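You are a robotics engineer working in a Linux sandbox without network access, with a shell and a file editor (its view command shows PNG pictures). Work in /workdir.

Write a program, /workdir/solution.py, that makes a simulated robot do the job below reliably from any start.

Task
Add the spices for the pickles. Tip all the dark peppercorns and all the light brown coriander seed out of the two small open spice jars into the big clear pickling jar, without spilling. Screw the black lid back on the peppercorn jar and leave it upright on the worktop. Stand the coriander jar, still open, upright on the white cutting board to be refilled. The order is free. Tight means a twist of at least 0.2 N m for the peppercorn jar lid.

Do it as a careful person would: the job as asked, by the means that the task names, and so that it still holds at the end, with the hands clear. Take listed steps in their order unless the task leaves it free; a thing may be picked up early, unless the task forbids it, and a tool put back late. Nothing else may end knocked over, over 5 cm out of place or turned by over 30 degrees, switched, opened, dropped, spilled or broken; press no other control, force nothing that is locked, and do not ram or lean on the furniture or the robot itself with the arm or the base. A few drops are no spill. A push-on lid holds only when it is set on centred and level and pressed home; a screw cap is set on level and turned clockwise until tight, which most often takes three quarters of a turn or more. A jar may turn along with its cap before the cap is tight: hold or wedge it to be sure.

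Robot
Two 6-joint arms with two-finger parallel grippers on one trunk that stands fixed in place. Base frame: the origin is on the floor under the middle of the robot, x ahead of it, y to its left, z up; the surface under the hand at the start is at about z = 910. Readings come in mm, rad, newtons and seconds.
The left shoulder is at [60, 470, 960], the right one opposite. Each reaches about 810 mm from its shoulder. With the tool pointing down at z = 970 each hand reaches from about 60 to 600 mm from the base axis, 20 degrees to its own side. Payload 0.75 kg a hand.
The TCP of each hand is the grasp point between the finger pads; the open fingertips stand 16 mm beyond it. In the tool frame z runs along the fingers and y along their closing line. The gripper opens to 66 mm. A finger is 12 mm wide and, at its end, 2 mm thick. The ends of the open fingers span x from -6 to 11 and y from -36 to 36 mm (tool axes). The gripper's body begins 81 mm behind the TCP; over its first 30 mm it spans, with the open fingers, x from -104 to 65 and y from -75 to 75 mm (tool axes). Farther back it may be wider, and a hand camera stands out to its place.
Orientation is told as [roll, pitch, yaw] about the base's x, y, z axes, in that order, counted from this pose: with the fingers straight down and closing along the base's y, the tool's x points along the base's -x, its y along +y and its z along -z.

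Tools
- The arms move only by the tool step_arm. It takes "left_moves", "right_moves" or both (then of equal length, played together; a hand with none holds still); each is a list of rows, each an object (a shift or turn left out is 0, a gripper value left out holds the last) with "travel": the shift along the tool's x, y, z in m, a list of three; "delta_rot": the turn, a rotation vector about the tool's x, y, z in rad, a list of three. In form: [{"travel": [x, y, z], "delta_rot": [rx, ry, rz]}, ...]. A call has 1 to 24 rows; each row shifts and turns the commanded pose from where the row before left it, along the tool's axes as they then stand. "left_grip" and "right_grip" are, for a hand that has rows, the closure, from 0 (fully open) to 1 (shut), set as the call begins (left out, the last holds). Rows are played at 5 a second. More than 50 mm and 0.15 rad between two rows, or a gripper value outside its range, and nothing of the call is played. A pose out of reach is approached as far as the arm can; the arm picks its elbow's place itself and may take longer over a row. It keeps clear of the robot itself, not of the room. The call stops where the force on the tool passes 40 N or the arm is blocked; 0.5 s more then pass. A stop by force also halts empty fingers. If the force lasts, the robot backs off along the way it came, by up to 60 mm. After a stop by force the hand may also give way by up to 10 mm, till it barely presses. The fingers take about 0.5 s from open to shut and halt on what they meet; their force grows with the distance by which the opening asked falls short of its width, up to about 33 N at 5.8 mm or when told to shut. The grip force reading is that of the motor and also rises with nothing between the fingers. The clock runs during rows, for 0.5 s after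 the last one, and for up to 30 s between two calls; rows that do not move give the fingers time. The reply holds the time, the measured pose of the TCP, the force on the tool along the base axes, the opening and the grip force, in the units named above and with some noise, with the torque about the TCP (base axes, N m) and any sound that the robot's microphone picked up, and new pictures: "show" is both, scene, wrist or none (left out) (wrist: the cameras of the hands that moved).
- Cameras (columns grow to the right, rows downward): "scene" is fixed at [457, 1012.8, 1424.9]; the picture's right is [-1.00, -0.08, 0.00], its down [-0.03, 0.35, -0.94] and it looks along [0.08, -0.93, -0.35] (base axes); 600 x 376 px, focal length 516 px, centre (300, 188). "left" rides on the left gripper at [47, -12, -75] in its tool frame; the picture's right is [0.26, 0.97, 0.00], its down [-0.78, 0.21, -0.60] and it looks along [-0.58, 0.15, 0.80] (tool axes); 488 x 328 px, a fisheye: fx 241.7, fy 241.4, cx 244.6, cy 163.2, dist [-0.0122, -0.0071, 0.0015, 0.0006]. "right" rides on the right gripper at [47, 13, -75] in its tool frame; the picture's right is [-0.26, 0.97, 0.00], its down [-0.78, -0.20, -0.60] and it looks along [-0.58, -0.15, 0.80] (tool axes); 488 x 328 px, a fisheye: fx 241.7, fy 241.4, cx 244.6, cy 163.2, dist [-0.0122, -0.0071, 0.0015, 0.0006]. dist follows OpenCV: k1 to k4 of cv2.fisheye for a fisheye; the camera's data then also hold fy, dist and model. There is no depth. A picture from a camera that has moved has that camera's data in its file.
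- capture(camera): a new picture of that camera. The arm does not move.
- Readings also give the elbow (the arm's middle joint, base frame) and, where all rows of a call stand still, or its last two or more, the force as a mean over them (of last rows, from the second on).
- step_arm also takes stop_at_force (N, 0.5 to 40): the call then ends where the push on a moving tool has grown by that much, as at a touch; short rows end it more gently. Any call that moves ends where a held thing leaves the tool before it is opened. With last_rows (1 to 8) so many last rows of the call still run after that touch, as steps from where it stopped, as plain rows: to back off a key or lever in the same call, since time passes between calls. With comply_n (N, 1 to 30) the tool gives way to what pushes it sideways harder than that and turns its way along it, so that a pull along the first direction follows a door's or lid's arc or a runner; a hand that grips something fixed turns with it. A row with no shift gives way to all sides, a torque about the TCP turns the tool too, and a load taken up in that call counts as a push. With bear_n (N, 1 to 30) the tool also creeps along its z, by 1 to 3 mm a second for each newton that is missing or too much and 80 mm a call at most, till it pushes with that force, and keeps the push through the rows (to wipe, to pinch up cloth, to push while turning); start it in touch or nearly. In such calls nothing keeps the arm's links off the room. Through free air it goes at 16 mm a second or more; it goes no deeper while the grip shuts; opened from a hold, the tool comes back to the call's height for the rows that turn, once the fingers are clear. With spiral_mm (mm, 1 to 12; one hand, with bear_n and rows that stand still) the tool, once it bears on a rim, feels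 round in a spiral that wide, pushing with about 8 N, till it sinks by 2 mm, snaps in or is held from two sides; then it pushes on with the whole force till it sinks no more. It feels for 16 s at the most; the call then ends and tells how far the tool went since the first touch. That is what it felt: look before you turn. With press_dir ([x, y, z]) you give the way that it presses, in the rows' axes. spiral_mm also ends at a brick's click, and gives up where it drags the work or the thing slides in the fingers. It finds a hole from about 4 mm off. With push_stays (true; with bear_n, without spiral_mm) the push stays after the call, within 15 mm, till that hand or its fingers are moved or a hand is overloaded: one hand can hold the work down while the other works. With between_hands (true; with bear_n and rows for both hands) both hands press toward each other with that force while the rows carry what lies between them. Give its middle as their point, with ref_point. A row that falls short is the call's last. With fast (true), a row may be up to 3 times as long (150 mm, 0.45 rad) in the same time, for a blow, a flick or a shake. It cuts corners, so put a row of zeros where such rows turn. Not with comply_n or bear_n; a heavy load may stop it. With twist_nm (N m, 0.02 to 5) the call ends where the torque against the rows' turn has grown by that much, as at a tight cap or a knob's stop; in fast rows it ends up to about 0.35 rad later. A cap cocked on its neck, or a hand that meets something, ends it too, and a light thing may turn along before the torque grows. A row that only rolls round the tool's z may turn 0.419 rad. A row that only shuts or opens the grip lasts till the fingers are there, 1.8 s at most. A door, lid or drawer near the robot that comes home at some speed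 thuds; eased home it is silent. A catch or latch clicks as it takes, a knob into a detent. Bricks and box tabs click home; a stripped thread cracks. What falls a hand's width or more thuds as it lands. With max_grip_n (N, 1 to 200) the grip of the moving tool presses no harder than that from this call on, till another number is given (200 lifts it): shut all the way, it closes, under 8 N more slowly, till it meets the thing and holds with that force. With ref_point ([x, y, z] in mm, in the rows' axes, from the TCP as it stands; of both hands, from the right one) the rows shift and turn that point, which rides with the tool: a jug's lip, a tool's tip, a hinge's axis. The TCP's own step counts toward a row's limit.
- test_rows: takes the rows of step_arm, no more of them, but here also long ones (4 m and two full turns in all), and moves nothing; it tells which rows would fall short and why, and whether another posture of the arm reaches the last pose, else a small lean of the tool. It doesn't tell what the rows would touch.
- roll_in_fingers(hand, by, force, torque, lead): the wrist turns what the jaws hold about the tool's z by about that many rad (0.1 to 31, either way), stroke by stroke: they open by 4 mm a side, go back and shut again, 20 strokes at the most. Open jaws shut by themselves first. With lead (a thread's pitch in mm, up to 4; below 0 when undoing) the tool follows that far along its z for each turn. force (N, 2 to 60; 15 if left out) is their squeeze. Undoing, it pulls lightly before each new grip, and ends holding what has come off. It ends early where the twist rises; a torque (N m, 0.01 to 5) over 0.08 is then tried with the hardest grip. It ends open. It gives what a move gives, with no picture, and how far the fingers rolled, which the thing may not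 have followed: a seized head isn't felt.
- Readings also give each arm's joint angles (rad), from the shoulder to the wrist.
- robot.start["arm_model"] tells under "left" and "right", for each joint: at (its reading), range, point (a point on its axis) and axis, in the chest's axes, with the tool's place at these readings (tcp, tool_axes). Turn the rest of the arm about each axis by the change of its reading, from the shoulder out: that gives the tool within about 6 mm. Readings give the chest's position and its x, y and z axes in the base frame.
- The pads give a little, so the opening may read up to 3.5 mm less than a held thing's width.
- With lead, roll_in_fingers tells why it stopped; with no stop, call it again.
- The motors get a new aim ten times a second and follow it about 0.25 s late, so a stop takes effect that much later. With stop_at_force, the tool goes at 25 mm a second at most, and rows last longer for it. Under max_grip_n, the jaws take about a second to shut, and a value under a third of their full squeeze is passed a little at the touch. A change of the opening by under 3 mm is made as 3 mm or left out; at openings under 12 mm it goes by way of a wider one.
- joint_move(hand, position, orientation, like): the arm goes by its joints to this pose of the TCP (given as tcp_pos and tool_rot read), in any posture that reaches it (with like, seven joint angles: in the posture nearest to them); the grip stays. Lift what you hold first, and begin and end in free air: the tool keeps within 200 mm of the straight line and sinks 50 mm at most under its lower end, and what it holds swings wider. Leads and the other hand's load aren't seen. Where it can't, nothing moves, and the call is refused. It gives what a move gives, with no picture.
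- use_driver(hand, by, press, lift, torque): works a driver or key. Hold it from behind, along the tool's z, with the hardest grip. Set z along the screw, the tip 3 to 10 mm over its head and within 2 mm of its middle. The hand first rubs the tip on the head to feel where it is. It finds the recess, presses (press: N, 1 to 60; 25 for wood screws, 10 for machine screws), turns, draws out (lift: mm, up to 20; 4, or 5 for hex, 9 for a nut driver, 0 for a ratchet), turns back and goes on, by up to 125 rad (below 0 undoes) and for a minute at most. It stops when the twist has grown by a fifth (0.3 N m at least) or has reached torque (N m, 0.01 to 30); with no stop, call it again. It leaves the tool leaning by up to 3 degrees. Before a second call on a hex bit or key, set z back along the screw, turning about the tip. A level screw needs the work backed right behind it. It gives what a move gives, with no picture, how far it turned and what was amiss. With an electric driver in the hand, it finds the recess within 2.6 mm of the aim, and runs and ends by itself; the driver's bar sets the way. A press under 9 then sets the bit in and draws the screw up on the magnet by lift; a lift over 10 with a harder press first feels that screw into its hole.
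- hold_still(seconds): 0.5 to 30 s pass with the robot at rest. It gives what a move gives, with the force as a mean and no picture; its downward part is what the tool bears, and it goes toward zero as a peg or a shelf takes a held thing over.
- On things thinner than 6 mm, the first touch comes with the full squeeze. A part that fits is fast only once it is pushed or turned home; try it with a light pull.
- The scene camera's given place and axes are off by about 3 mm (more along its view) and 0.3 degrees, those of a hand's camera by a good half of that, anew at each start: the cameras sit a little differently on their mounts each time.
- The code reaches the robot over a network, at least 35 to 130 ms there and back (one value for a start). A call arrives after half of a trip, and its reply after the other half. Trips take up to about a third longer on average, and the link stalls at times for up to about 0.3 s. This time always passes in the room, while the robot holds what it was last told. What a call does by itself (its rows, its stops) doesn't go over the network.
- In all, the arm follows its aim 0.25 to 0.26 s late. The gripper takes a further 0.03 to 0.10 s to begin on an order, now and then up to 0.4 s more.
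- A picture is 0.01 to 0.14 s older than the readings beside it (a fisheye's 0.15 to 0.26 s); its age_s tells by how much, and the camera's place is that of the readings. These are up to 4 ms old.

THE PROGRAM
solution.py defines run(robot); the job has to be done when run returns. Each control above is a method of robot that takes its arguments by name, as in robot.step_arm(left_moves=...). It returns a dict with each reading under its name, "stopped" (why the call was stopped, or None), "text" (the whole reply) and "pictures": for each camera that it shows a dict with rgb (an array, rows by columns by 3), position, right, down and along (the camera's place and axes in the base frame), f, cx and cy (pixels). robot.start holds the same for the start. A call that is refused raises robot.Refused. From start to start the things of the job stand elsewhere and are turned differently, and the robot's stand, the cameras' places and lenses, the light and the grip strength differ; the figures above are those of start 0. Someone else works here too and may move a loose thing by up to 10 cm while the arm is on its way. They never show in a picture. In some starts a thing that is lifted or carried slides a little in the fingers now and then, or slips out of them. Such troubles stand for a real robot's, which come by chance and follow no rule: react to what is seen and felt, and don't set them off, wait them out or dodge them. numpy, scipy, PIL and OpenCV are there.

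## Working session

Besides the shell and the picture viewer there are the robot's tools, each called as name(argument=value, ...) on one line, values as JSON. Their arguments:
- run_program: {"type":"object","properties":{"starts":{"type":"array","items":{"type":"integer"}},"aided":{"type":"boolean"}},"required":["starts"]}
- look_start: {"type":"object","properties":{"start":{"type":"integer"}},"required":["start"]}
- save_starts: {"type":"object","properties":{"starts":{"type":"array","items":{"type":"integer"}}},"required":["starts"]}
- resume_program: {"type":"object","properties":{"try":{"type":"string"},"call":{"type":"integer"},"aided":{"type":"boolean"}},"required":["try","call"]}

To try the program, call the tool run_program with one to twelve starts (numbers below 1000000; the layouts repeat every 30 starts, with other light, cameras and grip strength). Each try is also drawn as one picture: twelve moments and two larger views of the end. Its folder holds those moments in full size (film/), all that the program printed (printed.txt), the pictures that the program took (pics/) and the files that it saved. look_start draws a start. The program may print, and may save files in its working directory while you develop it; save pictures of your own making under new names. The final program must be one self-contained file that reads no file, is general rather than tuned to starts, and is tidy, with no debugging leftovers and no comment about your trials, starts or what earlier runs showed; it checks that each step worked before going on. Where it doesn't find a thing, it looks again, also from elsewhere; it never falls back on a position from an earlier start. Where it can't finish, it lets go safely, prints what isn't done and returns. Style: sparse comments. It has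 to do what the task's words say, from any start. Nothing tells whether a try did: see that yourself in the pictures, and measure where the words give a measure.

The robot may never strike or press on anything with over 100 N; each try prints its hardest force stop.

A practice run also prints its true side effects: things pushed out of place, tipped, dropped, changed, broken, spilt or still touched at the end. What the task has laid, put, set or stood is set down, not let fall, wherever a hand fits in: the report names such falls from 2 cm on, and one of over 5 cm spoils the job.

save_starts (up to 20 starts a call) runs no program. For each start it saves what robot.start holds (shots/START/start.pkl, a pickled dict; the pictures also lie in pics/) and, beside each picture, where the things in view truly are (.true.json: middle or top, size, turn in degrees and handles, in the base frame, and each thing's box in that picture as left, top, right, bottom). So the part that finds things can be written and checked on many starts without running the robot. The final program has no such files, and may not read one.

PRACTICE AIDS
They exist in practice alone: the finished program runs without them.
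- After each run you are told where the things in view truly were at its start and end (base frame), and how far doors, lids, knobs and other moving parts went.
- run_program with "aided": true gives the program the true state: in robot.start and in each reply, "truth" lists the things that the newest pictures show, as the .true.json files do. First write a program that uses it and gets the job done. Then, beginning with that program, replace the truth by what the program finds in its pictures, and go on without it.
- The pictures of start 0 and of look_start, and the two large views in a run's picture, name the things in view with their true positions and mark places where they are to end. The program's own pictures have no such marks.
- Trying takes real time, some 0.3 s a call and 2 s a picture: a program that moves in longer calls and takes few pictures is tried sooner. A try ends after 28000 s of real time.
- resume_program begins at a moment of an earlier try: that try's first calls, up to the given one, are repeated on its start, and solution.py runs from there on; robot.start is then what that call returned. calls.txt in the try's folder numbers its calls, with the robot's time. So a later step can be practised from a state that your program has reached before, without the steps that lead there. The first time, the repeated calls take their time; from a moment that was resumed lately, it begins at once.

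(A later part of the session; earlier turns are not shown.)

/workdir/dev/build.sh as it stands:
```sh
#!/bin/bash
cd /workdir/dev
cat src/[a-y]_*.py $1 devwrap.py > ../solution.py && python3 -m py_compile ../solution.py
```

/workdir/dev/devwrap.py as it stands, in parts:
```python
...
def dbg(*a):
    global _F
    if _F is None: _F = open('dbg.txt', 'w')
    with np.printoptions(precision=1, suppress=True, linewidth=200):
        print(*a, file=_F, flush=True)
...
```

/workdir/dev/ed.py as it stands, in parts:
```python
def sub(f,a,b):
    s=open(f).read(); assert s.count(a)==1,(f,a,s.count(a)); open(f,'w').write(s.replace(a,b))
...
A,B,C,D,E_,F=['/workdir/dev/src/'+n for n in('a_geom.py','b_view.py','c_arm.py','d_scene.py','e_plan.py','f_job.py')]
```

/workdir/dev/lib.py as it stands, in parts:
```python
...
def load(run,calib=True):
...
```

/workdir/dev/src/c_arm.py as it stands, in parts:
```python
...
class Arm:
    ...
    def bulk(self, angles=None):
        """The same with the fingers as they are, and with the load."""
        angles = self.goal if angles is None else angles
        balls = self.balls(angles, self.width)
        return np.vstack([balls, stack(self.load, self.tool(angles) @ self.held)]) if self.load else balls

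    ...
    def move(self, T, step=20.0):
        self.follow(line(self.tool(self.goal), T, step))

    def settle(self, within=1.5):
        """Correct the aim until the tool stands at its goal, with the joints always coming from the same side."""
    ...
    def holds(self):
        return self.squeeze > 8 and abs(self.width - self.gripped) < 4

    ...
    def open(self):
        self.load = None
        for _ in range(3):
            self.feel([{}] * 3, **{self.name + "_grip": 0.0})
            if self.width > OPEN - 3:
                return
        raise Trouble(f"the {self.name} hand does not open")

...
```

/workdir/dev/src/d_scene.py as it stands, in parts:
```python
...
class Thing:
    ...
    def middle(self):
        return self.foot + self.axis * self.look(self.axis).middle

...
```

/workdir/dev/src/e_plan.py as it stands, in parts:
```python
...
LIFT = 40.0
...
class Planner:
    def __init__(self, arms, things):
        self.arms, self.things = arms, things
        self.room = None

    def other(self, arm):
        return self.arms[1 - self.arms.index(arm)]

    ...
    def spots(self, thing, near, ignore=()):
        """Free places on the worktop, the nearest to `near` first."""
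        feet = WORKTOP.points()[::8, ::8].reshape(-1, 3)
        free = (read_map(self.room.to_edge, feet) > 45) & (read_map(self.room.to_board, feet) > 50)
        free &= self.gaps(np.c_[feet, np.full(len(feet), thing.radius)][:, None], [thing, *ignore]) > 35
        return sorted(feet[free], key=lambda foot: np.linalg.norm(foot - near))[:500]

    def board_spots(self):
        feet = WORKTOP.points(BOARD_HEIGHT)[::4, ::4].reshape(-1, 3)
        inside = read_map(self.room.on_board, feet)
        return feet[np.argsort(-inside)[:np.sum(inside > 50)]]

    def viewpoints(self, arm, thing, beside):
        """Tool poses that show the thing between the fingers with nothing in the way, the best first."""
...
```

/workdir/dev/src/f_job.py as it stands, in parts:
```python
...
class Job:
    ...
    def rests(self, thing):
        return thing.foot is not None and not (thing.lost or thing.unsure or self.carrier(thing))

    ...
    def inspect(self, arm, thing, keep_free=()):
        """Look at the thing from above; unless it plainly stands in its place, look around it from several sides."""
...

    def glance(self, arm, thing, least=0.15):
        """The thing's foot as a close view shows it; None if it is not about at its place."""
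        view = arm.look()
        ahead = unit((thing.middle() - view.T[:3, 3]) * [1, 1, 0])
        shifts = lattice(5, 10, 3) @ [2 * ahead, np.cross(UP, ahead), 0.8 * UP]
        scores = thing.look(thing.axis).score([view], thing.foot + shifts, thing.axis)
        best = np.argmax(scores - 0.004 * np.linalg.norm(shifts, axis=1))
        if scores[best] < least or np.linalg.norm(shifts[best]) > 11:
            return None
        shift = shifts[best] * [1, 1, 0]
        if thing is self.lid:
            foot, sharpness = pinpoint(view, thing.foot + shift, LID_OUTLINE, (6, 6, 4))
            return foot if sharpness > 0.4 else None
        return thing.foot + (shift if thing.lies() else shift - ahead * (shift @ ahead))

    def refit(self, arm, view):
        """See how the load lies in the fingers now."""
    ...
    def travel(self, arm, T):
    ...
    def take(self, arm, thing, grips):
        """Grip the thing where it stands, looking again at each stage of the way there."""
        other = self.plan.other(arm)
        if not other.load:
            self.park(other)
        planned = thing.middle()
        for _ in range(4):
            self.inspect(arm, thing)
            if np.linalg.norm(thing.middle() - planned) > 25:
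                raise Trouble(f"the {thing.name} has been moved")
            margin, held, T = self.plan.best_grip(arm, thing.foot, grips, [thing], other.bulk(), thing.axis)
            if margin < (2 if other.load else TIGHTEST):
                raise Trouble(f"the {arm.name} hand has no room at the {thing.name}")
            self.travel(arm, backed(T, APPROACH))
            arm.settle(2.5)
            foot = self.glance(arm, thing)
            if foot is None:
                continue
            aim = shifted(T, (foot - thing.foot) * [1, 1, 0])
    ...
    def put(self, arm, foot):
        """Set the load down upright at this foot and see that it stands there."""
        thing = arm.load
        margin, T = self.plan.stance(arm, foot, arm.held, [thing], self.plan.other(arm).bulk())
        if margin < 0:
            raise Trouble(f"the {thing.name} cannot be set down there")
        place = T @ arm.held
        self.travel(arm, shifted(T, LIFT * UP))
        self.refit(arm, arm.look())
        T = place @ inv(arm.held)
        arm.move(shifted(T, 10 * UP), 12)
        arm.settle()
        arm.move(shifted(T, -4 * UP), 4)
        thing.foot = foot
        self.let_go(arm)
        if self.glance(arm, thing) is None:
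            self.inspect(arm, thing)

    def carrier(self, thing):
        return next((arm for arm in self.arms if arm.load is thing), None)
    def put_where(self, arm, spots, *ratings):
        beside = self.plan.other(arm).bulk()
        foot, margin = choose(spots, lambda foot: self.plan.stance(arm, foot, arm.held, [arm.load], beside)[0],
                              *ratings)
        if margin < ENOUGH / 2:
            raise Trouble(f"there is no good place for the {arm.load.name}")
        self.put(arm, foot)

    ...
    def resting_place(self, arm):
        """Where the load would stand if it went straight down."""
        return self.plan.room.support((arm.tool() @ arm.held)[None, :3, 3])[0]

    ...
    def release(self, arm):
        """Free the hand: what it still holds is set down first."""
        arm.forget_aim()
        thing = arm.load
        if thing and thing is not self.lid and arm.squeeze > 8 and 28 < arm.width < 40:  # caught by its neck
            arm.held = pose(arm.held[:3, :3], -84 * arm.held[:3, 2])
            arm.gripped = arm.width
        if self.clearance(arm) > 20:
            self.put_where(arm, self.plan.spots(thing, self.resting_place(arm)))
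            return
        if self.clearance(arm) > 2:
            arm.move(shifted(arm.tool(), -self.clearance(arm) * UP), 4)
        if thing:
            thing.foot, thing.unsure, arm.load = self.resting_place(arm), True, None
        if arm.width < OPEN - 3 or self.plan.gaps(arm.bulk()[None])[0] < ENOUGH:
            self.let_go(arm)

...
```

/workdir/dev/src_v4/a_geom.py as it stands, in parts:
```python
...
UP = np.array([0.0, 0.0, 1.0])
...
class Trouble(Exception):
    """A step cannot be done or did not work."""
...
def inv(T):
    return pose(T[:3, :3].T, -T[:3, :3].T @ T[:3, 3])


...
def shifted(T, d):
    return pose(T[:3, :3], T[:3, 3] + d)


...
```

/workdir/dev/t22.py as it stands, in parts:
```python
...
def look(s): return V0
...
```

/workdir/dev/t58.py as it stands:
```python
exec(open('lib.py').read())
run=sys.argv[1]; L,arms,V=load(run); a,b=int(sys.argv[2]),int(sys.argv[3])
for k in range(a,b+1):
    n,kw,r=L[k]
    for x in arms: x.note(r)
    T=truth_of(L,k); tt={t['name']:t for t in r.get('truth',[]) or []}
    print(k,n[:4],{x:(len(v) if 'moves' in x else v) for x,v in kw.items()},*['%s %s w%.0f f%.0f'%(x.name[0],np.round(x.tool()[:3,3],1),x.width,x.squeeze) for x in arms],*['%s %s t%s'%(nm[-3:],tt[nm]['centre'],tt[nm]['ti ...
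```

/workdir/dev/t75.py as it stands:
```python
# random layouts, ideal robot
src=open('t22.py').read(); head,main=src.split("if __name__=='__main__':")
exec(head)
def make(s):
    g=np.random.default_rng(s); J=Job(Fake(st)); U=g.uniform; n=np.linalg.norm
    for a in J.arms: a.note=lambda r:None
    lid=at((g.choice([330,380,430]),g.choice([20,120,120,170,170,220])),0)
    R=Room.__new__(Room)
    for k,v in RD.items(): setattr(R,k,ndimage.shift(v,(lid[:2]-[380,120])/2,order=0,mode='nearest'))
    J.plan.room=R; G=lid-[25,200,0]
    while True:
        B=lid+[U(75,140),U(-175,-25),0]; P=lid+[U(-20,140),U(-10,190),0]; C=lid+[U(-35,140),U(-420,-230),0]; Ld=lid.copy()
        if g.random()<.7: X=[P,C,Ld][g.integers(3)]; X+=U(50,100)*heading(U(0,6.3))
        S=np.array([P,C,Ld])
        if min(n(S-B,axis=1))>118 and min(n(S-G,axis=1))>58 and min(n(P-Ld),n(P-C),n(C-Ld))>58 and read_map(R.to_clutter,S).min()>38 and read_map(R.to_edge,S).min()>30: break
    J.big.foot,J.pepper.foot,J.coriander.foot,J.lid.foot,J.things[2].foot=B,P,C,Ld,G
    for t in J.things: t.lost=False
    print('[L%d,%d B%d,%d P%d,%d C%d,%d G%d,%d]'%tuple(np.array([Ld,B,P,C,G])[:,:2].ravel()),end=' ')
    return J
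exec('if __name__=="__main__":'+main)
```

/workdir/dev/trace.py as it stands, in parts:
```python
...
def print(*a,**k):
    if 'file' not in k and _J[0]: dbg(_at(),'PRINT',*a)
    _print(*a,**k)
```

```bash
cd /workdir/dev && export OMP_NUM_THREADS=1 && python t58.py 030_start176 125 212 2>&1 | cut -c1-240 | grep -v "^1[7-9]" | head -70; sed -n 150,175p ../runs/030_start176/dbg.txt | cut -c1-200
```

```text
125 step {'left_moves': 1, 'show': 'wrist'} l [352.1 136.6 998.1] w42 f30 r [ 297.6 -474.6 1163.4] w66 f0 jar [341.0, 144.0, 994.0] t2 lid [330.0, 20.0, 917.0] t0
126 step {'left_moves': 3} l [354.8 137.2 968. ] w42 f30 r [ 297.5 -474.7 1163.4] w66 f0
127 step {'left_moves': 3} l [353.4 130.8 967.9] w42 f30 r [ 297.7 -474.8 1163.5] w66 f0
128 step {'left_moves': 4} l [354.7 130.  961.2] w42 f30 r [ 297.6 -474.8 1163.5] w66 f0
129 step {'left_moves': 3, 'left_grip': 0.0} l [352.4 130.5 953.6] w66 f0 r [ 297.5 -474.9 1163.5] w66 f0
130 step {'left_moves': 6} l [299.2 166.4 980.7] w66 f0 r [ 297.3 -474.9 1163.5] w66 f0
131 step {'left_moves': 1, 'show': 'wrist'} l [298.3 166.4 980.8] w66 f0 r [ 297.3 -474.9 1163.5] w66 f0 jar [344.0, 138.0, 956.0] t0 lid [330.0, 20.0, 917.0] t0
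132 step {'left_moves': 24} l [ 283.4  148.8 1046.9] w66 f0 r [ 297.  -475.1 1163.8] w66 f0
133 step {'left_moves': 2} l [ 272.7  143.1 1038.1] w66 f0 r [ 296.9 -475.1 1163.8] w66 f0
134 step {'left_moves': 1, 'show': 'wrist'} l [ 272.9  143.1 1038. ] w66 f0 r [ 296.9 -475.2 1163.8] w66 f0 jar [352.0, 215.0, 956.0] t0 lid [330.0, 20.0, 917.0] t0
135 step {'left_moves': 19} l [295.6  20.2 986.8] w66 f0 r [ 296.7 -475.2 1164. ] w66 f0
136 step {'left_moves': 3} l [294.2  18.  983.5] w66 f0 r [ 296.6 -475.2 1164. ] w66 f0
137 step {'left_moves': 3} l [295.   19.8 994.3] w66 f0 r [ 296.6 -475.2 1164.1] w66 f0
138 step {'left_moves': 3} l [295.2  18.8 994.5] w66 f0 r [ 296.6 -475.2 1164.1] w66 f0
139 step {'left_moves': 3} l [295.3  20.9 990.8] w66 f0 r [ 296.5 -475.2 1164.1] w66 f0
140 step {'left_moves': 1, 'show': 'wrist'} l [295.3  21.1 990. ] w66 f0 r [ 296.5 -475.3 1164.2] w66 f0 jar [352.0, 215.0, 956.0] t0 lid [330.0, 20.0, 917.0] t0
141 step {'left_moves': 1} l [300.8  20.  979.2] w66 f0 r [ 296.3 -475.1 1164. ] w66 f0
142 step {'left_moves': 6} l [325.7  17.6 930.9] w66 f0 r [ 296.3 -475.1 1164. ] w66 f0
143 step {'left_moves': 3} l [326.   17.7 927.3] w66 f0 r [ 296.2 -475.1 1163.9] w66 f0
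144 step {'left_moves': 3} l [326.3  17.4 928.4] w66 f0 r [ 296.1 -475.1 1163.9] w66 f0
145 step {'left_moves': 1, 'show': 'wrist'} l [326.3  18.4 928.4] w66 f0 r [ 296.1 -475.1 1163.9] w66 f0 jar [352.0, 215.0, 956.0] t0 lid [330.0, 20.0, 917.0] t0
146 step {'left_moves': 3, 'left_grip': 1.0} l [327.2  18.9 928. ] w39 f33 r [ 296.1 -475.1 1163.9] w66 f0
147 step {'left_moves': 4} l [327.3  18.2 959.7] w39 f33 r [ 296.  -475.1 1163.9] w66 f0
148 step {'left_moves': 24} l [ 369.4  134.6 1121.3] w39 f33 r [ 295.8 -475.1 1164. ] w66 f0
149 step {'left_moves': 19} l [441.2 189.8 969.2] w39 f33 r [ 295.7 -475.1 1164.2] w66 f0
150 step {'left_moves': 1, 'show': 'wrist'} l [441.  190.1 968.3] w39 f33 r [ 295.7 -475.1 1164.2] w66 f0 jar [352.0, 215.0, 956.0] t0 lid [439.0, 187.0, 958.0] t1
151 step {'left_moves': 3} l [444.1 189.4 948.5] w39 f33 r [ 295.7 -475.1 1164.3] w66 f0
152 step {'left_moves': 3} l [443.6 188.7 948.6] w39 f33 r [ 295.7 -475.1 1164.3] w66 f0
153 step {'left_moves': 3} l [443.2 190.  948. ] w39 f33 r [ 295.7 -475.1 1164.3] w66 f0
154 hold {'seconds': 0.5} l [443.3 190.2 948.1] w39 f33 r [ 295.7 -475.1 1164.2] w66 f0
155 hold {'seconds': 0.5} l [443.3 190.3 948.1] w39 f33 r [ 295.7 -475.  1164.1] w66 f0
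156 step {'left_moves': 1} l [438.2 189.8 955.2] w39 f33 r [ 295.7 -475.  1164.1] w66 f0
157 step {'left_moves': 1, 'show': 'wrist'} l [438.  189.6 955.5] w39 f32 r [ 295.7 -475.  1164.1] w66 f0 jar [352.0, 214.0, 956.0] t0 lid [435.0, 187.0, 945.0] t1
158 step {'left_moves': 3} l [441.4 187.1 948.2] w39 f33 r [ 295.7 -475.  1164. ] w66 f0
159 step {'left_moves': 3} l [441.7 187.9 948.6] w39 f33 r [ 295.7 -475.  1164. ] w66 f0
160 step {'left_moves': 22} l [ 304.4  470.3 1155.9] w39 f32 r [ 295.7 -474.9 1163.9] w66 f0
161 step {'left_moves': 22} l [439.6 190.3 961.8] w39 f32 r [ 295.7 -474.8 1163.8] w66 f0
162 step {'left_moves': 1, 'show': 'wrist'} l [439.2 189.6 961.1] w39 f31 r [ 295.7 -474.8 1163.8] w66 f0 jar [351.0, 213.0, 956.0] t0 lid [437.0, 187.0, 950.0] t4
163 step {'left_moves': 3} l [442.8 186.9 948.3] w39 f32 r [ 295.7 -474.8 1163.8] w66 f0
164 step {'left_moves': 3} l [441.6 188.7 948.3] w39 f31 r [ 295.7 -474.8 1163.8] w66 f0
165 hold {'seconds': 0.5} l [441.8 188.8 948.3] w39 f32 r [ 295.7 -474.8 1163.8] w66 f0
166 hold {'seconds': 0.5} l [441.9 188.9 948.3] w39 f32 r [ 295.7 -474.8 1163.8] w66 f0
167 step {'left_moves': 2} l [439.3 190.1 957.5] w39 f32 r [ 295.6 -474.8 1163.8] w66 f0
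168 step {'left_moves': 1, 'show': 'wrist'} l [439.5 190.  957.9] w39 f32 r [ 295.6 -474.8 1163.8] w66 f0 jar [351.0, 212.0, 956.0] t0 lid [437.0, 188.0, 947.0] t4
169 step {'left_moves': 3} l [442.7 186.4 948.4] w39 f32 r [ 295.7 -474.8 1163.9] w66 f0
200 step {'left_moves': 3} l [442.1 187.5 945.2] w39 f32 r [ 295.4 -474.7 1164.2] w66 f0
201 step {'left_moves': 3} l [440.6 189.2 936.8] w39 f32 r [ 295.4 -474.7 1164.2] w66 f0
202 step {'left_moves': 3} l [438.9 189.7 935.8] w39 f32 r [ 295.4 -474.7 1164.2] w66 f0
203 step {'left_moves': 3} l [439.2 189.1 935.9] w39 f32 r [ 295.4 -474.7 1164.2] w66 f0
204 step {'left_moves': 3} l [441.1 188.4 936.1] w39 f32 r [ 295.4 -474.7 1164.2] w66 f0
205 step {'left_moves': 4} l [443.9 184.5 937.2] w39 f32 r [ 295.4 -474.7 1164.2] w66 f0
206 step {'left_moves': 3, 'left_grip': 0.0} l [443.6 184.1 936.9] w66 f0 r [ 295.4 -474.7 1164.2] w66 f0
207 step {'left_moves': 6} l [431.  220.6 959.6] w66 f0 r [ 295.4 -474.7 1164.2] w66 f0
208 step {'left_moves': 1, 'show': 'wrist'} l [431.1 220.5 960.6] w66 f0 r [ 295.4 -474.7 1164.2] w66 f0 jar [350.0, 205.0, 956.0] t0 lid [441.0, 179.0, 917.0] t0
209 step {'left_moves': 21} l [ 309.9  469.6 1147.5] w66 f0 r [ 295.4 -474.7 1164.2] w66 f0
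210 step {'right_moves': 23} l [ 309.6  470.5 1148.9] w66 f0 r [ 287.1  -18.1 1047.6] w66 f0
211 step {'right_moves': 1, 'show': 'wrist'} l [ 309.6  470.5 1149.1] w66 f0 r [ 286.9  -17.3 1047. ] w66 f0 jar [350.0, 205.0, 956.0] t0 lid [441.0, 179.0, 917.0] t0
212 step {'right_moves': 8} l [ 309.4  470.6 1149.7] w66 f0 r [ 179.1    2.7 1075.8] w66 f0
218 487s > park left
218 487s > park right
259 577s    search black lid 18 140 0.36 [444.4 176.  910. ]  err [ 3.4 -3. ] 
259 577s    search peppercorn jar 18 140 0.25 [352.7 201.1 910. ]  err [ 2.7 -3.9] 
259 577s > cap
259 577s > take right peppercorn jar 
259 577s > park left
259 577s > inspect right peppercorn jar
262 589s    search peppercorn jar 1 12 0.30 [351.5 198.4 910. ]  err [ 1.5 -6.6] 
265 598s    settled 2.5 0.8 0.4
266 599s    glance peppercorn jar [0. 0. 0.] err [ 1.5 -6.6]
269 603s    settled 1.5 1.0 0.2
270 604s    glance peppercorn jar [-2.   2.3  0. ] err [-0.5 -4.3]
271 604s    settled 1.5 1.2 0.5
273 607s > take left black lid 
273 607s > inspect left black lid
275 610s    search black lid 1 12 0.63 [445.5 175.6 910. ]  err [ 4.5 -3.4] 
277 616s    settled 2.5 2.1 0.4
278 617s    pin lid 0.80 [-0.5 -0.2  1. ] err [ 3.2 -2.9] z 917 t 0
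278 617s    glance black lid [-1.3  0.5  1. ] err [ 3.2 -2.9]
283 623s    settled 1.5 1.0 0.2
284 624s    pin lid 0.85 [0.6 1.5 1. ] err [ 3.1 -2.8] z 917 t 0
284 624s    glance black lid [-1.4  0.6  1. ] err [ 3.1 -2.8]
286 627s > seat left right 2.0430007331599604
289 637s    settled 2 1.2 0.5
290 638s    pin lid 0.50 [-0.2 -1.2  0.2] err [ 3.2 -3.4] z 1057 t 1
```

View /workdir/runs/030_start176/film.png

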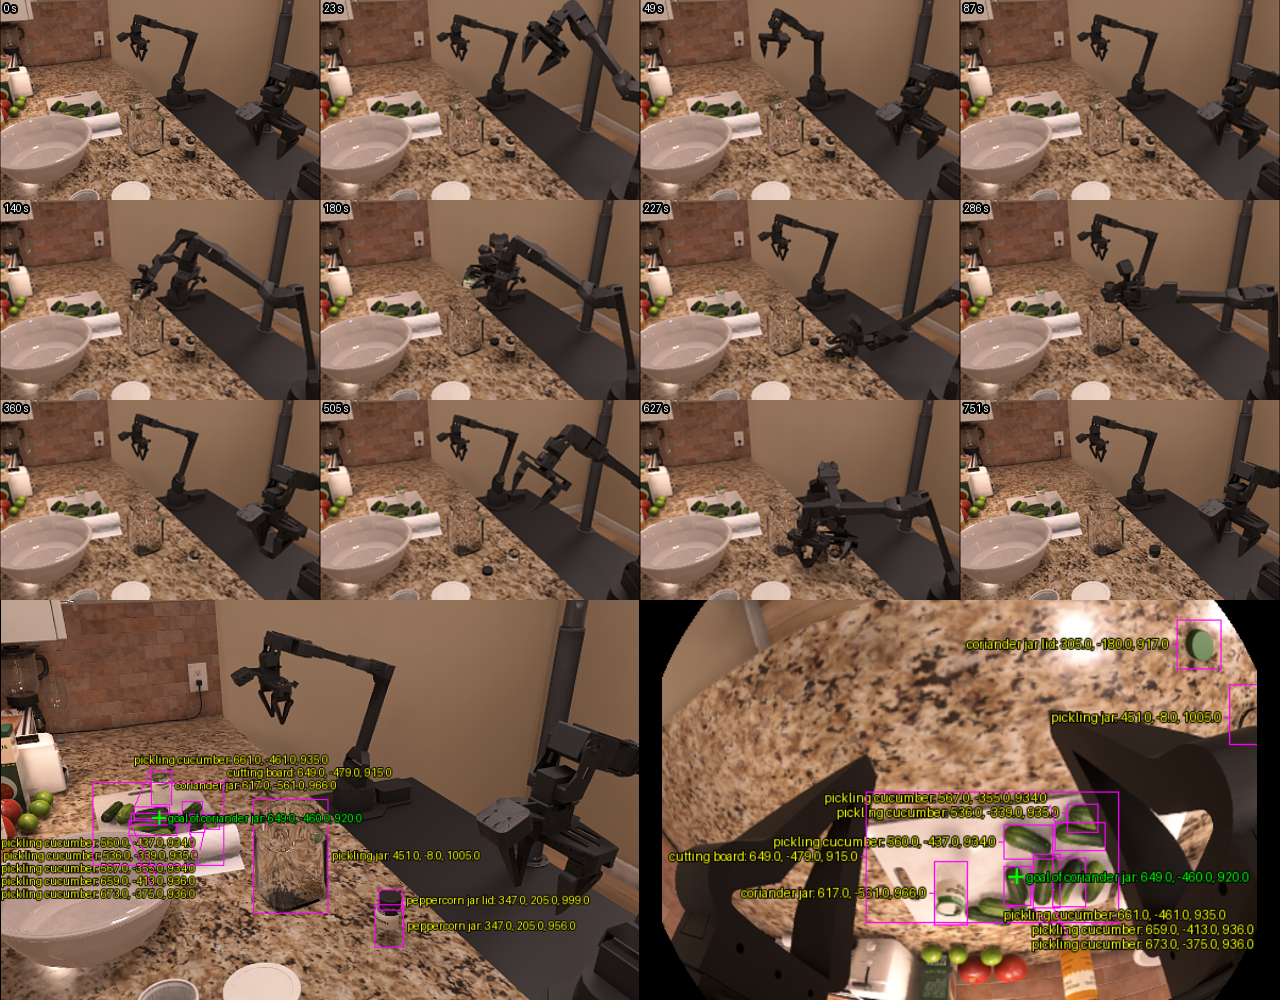

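```bash
cd /workdir/dev && export OMP_NUM_THREADS=1 && cat > t82.py <<'E'
import sys,pickle,numpy as np,re
run=sys.argv[1]; L=pickle.load(open(f'/workdir/runs/{run}/log.pkl','rb'))
D=[l for l in open(f'/workdir/runs/{run}/dbg.txt') if ' > ' in l]
last={}
for k,(n,kw,r) in enumerate(L):
    for t in r.get('truth',[]) or []:
        nm=t['name']
        if nm not in('peppercorn jar','coriander jar','peppercorn jar lid','pickling jar','coriander jar lid','cutting board') or 'centre' not in t: continue
        c=np.array(t['centre'])
        if nm in last:
            k0,c0=last[nm]
            held=any(min(L[j][2]['left_gripper_width'],L[j][2]['right_gripper_width'])<60 and min(np.linalg.norm(np.array(L[j][2][h+'_tcp_pos'])-c0) for h in('left','right'))<70 for j in range(k0,k+1))
            if np.linalg.norm((c-c0)[:2])>25 and abs(c[2]-c0[2])<3 and not held and c[2]<1006 and not(nm.endswith('lid') and c[2]>950):
                ph=[l.split('> ')[1].strip()[:32] for l in D if k0-1<=int(l.split()[0])<k]
                print(run,nm,k0,k,'t%.0f'%r['t'],c0[:2],c[:2],'d%.0f'%np.linalg.norm(c-c0),ph[-3:])
        last[nm]=(k,c)
E
for r in ../runs/02[5689]_* ../runs/030_*; do python t82.py $(basename $r) 2>/dev/null; done | cut -c1-230; grep -h '!!' r0.txt r1.txt | cut -c1-250; wc -l r0.txt r1.txt
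```

```text
025_start12 peppercorn jar 249 250 t576 [327.  54.] [381.  94.] d67 []
028_start147 peppercorn jar 143 144 t323 [368.  78.] [394.  14.] d69 []
029_start143 peppercorn jar 255 256 t546 [321. 156.] [376. 181.] d60 []
029_start153 peppercorn jar 133 134 t314 [326. 228.] [335. 286.] d59 ['take left black lid', 'park right', 'inspect left black lid']
029_start163 peppercorn jar 141 142 t334 [256.  92.] [255. 151.] d59 []
029_start165 peppercorn jar 136 137 t322 [249. 102.] [287. 167.] d75 []
030_start176 peppercorn jar 131 132 t310 [344. 138.] [352. 215.] d77 ['take left black lid', 'park right', 'inspect left black lid']
030_start181 peppercorn jar 156 157 t362 [312. 247.] [334. 196.] d56 []
030_start181 peppercorn jar 157 158 t364 [334. 196.] [347. 163.] d35 []
030_start185 peppercorn jar 137 138 t314 [364. 177.] [395. 114.] d70 []
030_start188 peppercorn jar 163 164 t394 [265. 265.] [300. 277.] d37 []
030_start233 coriander jar 110 111 t272 [331. -76.] [ 347. -141.] d67 []
  114 r0.txt
  105 r1.txt
  219 total
```

```bash
cd /workdir/dev && export OMP_NUM_THREADS=1 && cp -r src src_v5 && cat ed.py && cat > e4.py <<'E'
from ed import *
sub(F,'''        planned = thing.middle()
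        for _ in range(4):
            self.inspect(arm, thing)
            if np.linalg.norm(thing.middle() - planned) > 25:
                raise Trouble(f"the {thing.name} has been moved")
''','''        if arm.load:
            self.release(arm)
        for _ in range(4):
            self.look_around(arm, thing)
''')
sub(F,'''    def glance(self, arm, thing, least=0.15):''','''    def look_around(self, arm, thing):
        """Make sure that the thing, and the spice jars that the hand has to pass there, have not been moved."""
        beside = self.plan.other(arm).bulk()
        near = [jar for jar in (self.pepper, self.coriander) if jar is not thing and self.rests(jar)
                and np.linalg.norm(jar.foot - thing.foot) < 250 and self.plan.viewpoints(arm, jar, beside)]
        for each in thing, *near:
            planned = each.middle()
            self.inspect(arm, each)
            if np.linalg.norm(each.middle() - planned) > 25:
                raise Trouble(f"the {each.name} has been moved")

    def glance(self, arm, thing, least=0.15):''')
sub(F,'''        place = T @ arm.held
        self.travel(arm, shifted(T, LIFT * UP))
        self.refit(arm, arm.look())
        T = place @ inv(arm.held)
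        arm.move(shifted(T, 10 * UP), 12)
        arm.settle()
        arm.move(shifted(T, -4 * UP), 4)
''','''        place = T @ arm.held
        try:
            self.travel(arm, shifted(T, LIFT * UP))
            self.refit(arm, arm.look())
            T = place @ inv(arm.held)
            arm.move(shifted(T, 10 * UP), 12)
            arm.settle()
            arm.move(shifted(T, -4 * UP), 4)
        except Trouble:
            if arm.holds():
                self.plan.blocked.append(foot)
            raise
''')
sub(F,'''        """Free the hand: what it still holds is set down first."""''','''        """Free the hand: what it still holds is first set down, if it is carried then where it came from."""''')
sub(F,'''self.put_where(arm, self.plan.spots(thing, self.resting_place(arm)))''','''self.put_where(arm, self.plan.spots(thing, thing.foot))''')
sub(E_,'''        self.room = None
''','''        self.room = None
        self.blocked = []  # places where a thing could not be set down
''')
sub(E_,'''        return sorted(feet[free], key=lambda foot: np.linalg.norm(foot - near))[:500]
''','''        return sorted(self.unblocked(feet[free]), key=lambda foot: np.linalg.norm(foot - near))[:500]
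''')
sub(E_,'''        return feet[np.argsort(-inside)[:np.sum(inside > 50)]]
''','''        return self.unblocked(feet[np.argsort(-inside)[:np.sum(inside > 50)]], 25)

    def unblocked(self, feet, distance=60):
        """The feet that are not near a blocked place, unless none would be left."""
        for place in self.blocked:
            away = np.linalg.norm(feet - place, axis=1) > distance
            feet = feet[away] if away.any() else feet
        return feet
''')
E
python e4.py && grep -n "def release" -A22 src/f_job.py
```

```text
def sub(f,a,b):
    s=open(f).read(); assert s.count(a)==1,(f,a,s.count(a)); open(f,'w').write(s.replace(a,b))
def between(f,a,b,new):
    s=open(f).read(); i=s.index(a); j=s.index(b,i) if b else len(s); open(f,'w').write(s[:i]+new+s[j:])
A,B,C,D,E_,F=['/workdir/dev/src/'+n for n in('a_geom.py','b_view.py','c_arm.py','d_scene.py','e_plan.py','f_job.py')]
555:    def release(self, arm):
556-        """Free the hand: what it still holds is first set down, if it is carried then where it came from."""
557-        arm.forget_aim()
558-        thing = arm.load
559-        if thing and thing is not self.lid and arm.squeeze > 8 and 28 < arm.width < 40:  # caught by its neck
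560-            arm.held = pose(arm.held[:3, :3], -84 * arm.held[:3, 2])
561-            arm.gripped = arm.width
562-        if self.clearance(arm) > 20:
563-            self.put_where(arm, self.plan.spots(thing, thing.foot))
564-            return
565-        if self.clearance(arm) > 2:
566-            arm.move(shifted(arm.tool(), -self.clearance(arm) * UP), 4)
567-        if thing:
568-            thing.foot, thing.unsure, arm.load = self.resting_place(arm), True, None
569-        if arm.width < OPEN - 3 or self.plan.gaps(arm.bulk()[None])[0] < ENOUGH:
570-            self.let_go(arm)
571-
572-    def clear_hands(self):
573-        if self.plan.room is None:
574-            return
575-        for arm in self.arms:
576-            arm.note(self.robot.hold_still(seconds=0.5))
577-        for arm in sorted(self.arms, key=lambda arm: (self.clearance(arm) > 20, -arm.tool()[2, 3])):
```

```bash
cd /workdir/dev && export OMP_NUM_THREADS=1 && python - <<'E'
from ed import *
sub(F,'''"""Free the hand: what it still holds is first set down, if it is carried then where it came from."""''','''"""Free the hand; a thing that it still carries is put back where it came from."""''')
E
grep -h '!!' r0.txt r1.txt | cut -c1-250; wc -l r0.txt r1.txt; pkill -f t75.py; (timeout 560 python t22.py 0 5 6 10 14 23 28 > p0.txt 2>&1 & timeout 560 python t22.py 1 3 4 8 16 19 27 > p1.txt 2>&1; wait); cat p0.txt p1.txt | cut -c1-200; ./build.sh trace.py
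```

```text
  120 r0.txt
  119 r1.txt
  239 total
0 cpu30 t280 r:cor20/m30 ->(656,-416) l:pep20/m30 ->(312,120) l:bla118/m24 ->(376,216) r:pep5/m30 l:bla90/m22 l-stroke19
5 cpu21 t267 r:cor20/m30 ->(696,-368) l:pep20/m30 ->(376,152) r:pep5/m4 l:bla90/m18 l-stroke14
6 cpu4 t284 r:cor20/m30 ->(696,-568) r:pep20/m30 ->(408,168) l:bla118/m-6 ->(504,152) r:pep5/m30 l:bla90/m23 l-stroke19
10 cpu4 t356 r:cor20/m30 ->(360,-8) l:cor20/m21 ->(360,-8) r:cor34/m20 ->(680,-472) l:pep20/m30 ->(392,216) l:bla118/m18 ->(504,232) r:pep5/m24 l:bla90/m25 l-stroke19
14 cpu27 t336 l:cor20/m19 ->(312,40) r:cor34/m23 ->(656,-416) l:pep20/m30 ->(312,40) l:bla118/m18 ->(328,168) r:pep5/m30 l:bla90/m20 l-stroke19
23 cpu32 t367 r:cor20/m-1 ->(312,-56) l:cor20/m19 ->(312,-56) r:cor20/m30 ->(640,-368) l:pep20/m30 ->(312,104) l:bla118/m27 ->(344,248) r:pep5/m30 l:bla90/m22 l-stroke19
28 cpu27 t304 l:cor20/m15 ->(312,-56) r:cor20/m30 ->(640,-368) l:pep20/m30 ->(312,104) r:pep5/m9 l:bla90/m9 l-stroke19
1 cpu6 t292 r:cor20/m30 ->(600,-464) l:pep20/m30 ->(312,248) l:bla118/m19 ->(424,200) r:pep5/m25 l:bla90/m25 l-stroke19
3 cpu5 t295 r:cor20/m30 ->(632,-472) l:pep20/m30 ->(408,200) l:bla118/m18 ->(504,200) r:pep5/m24 l:bla90/m28 l-stroke19
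4 cpu3 t285 r:cor20/m30 ->(704,-416) l:pep20/m30 ->(376,232) l:bla90/m14 ->(488,184) r:pep5/m16 l:bla90/m17 l-stroke19
8 cpu24 t282 r:cor20/m30 ->(592,-368) l:pep20/m30 ->(264,264) l:bla118/m25 ->(376,232) r:pep5/m23 l:bla90/m25 l-stroke19
16 cpu30 t280 r:cor20/m30 ->(640,-368) l:pep20/m30 ->(312,168) l:bla104/m22 ->(376,248) r:pep5/m30 l:bla90/m27 l-stroke19
19 cpu38 t278 r:cor20/m30 ->(640,-368) l:pep20/m30 ->(312,168) l:bla118/m30 ->(376,264) r:pep5/m30 l:bla90/m30 l-stroke13
27 cpu3 t293 r:cor20/m13 ->(680,-472) l:pep20/m30 ->(392,200) l:bla90/m17 ->(504,152) r:pep5/m29 l:bla90/m26 l-stroke19
```

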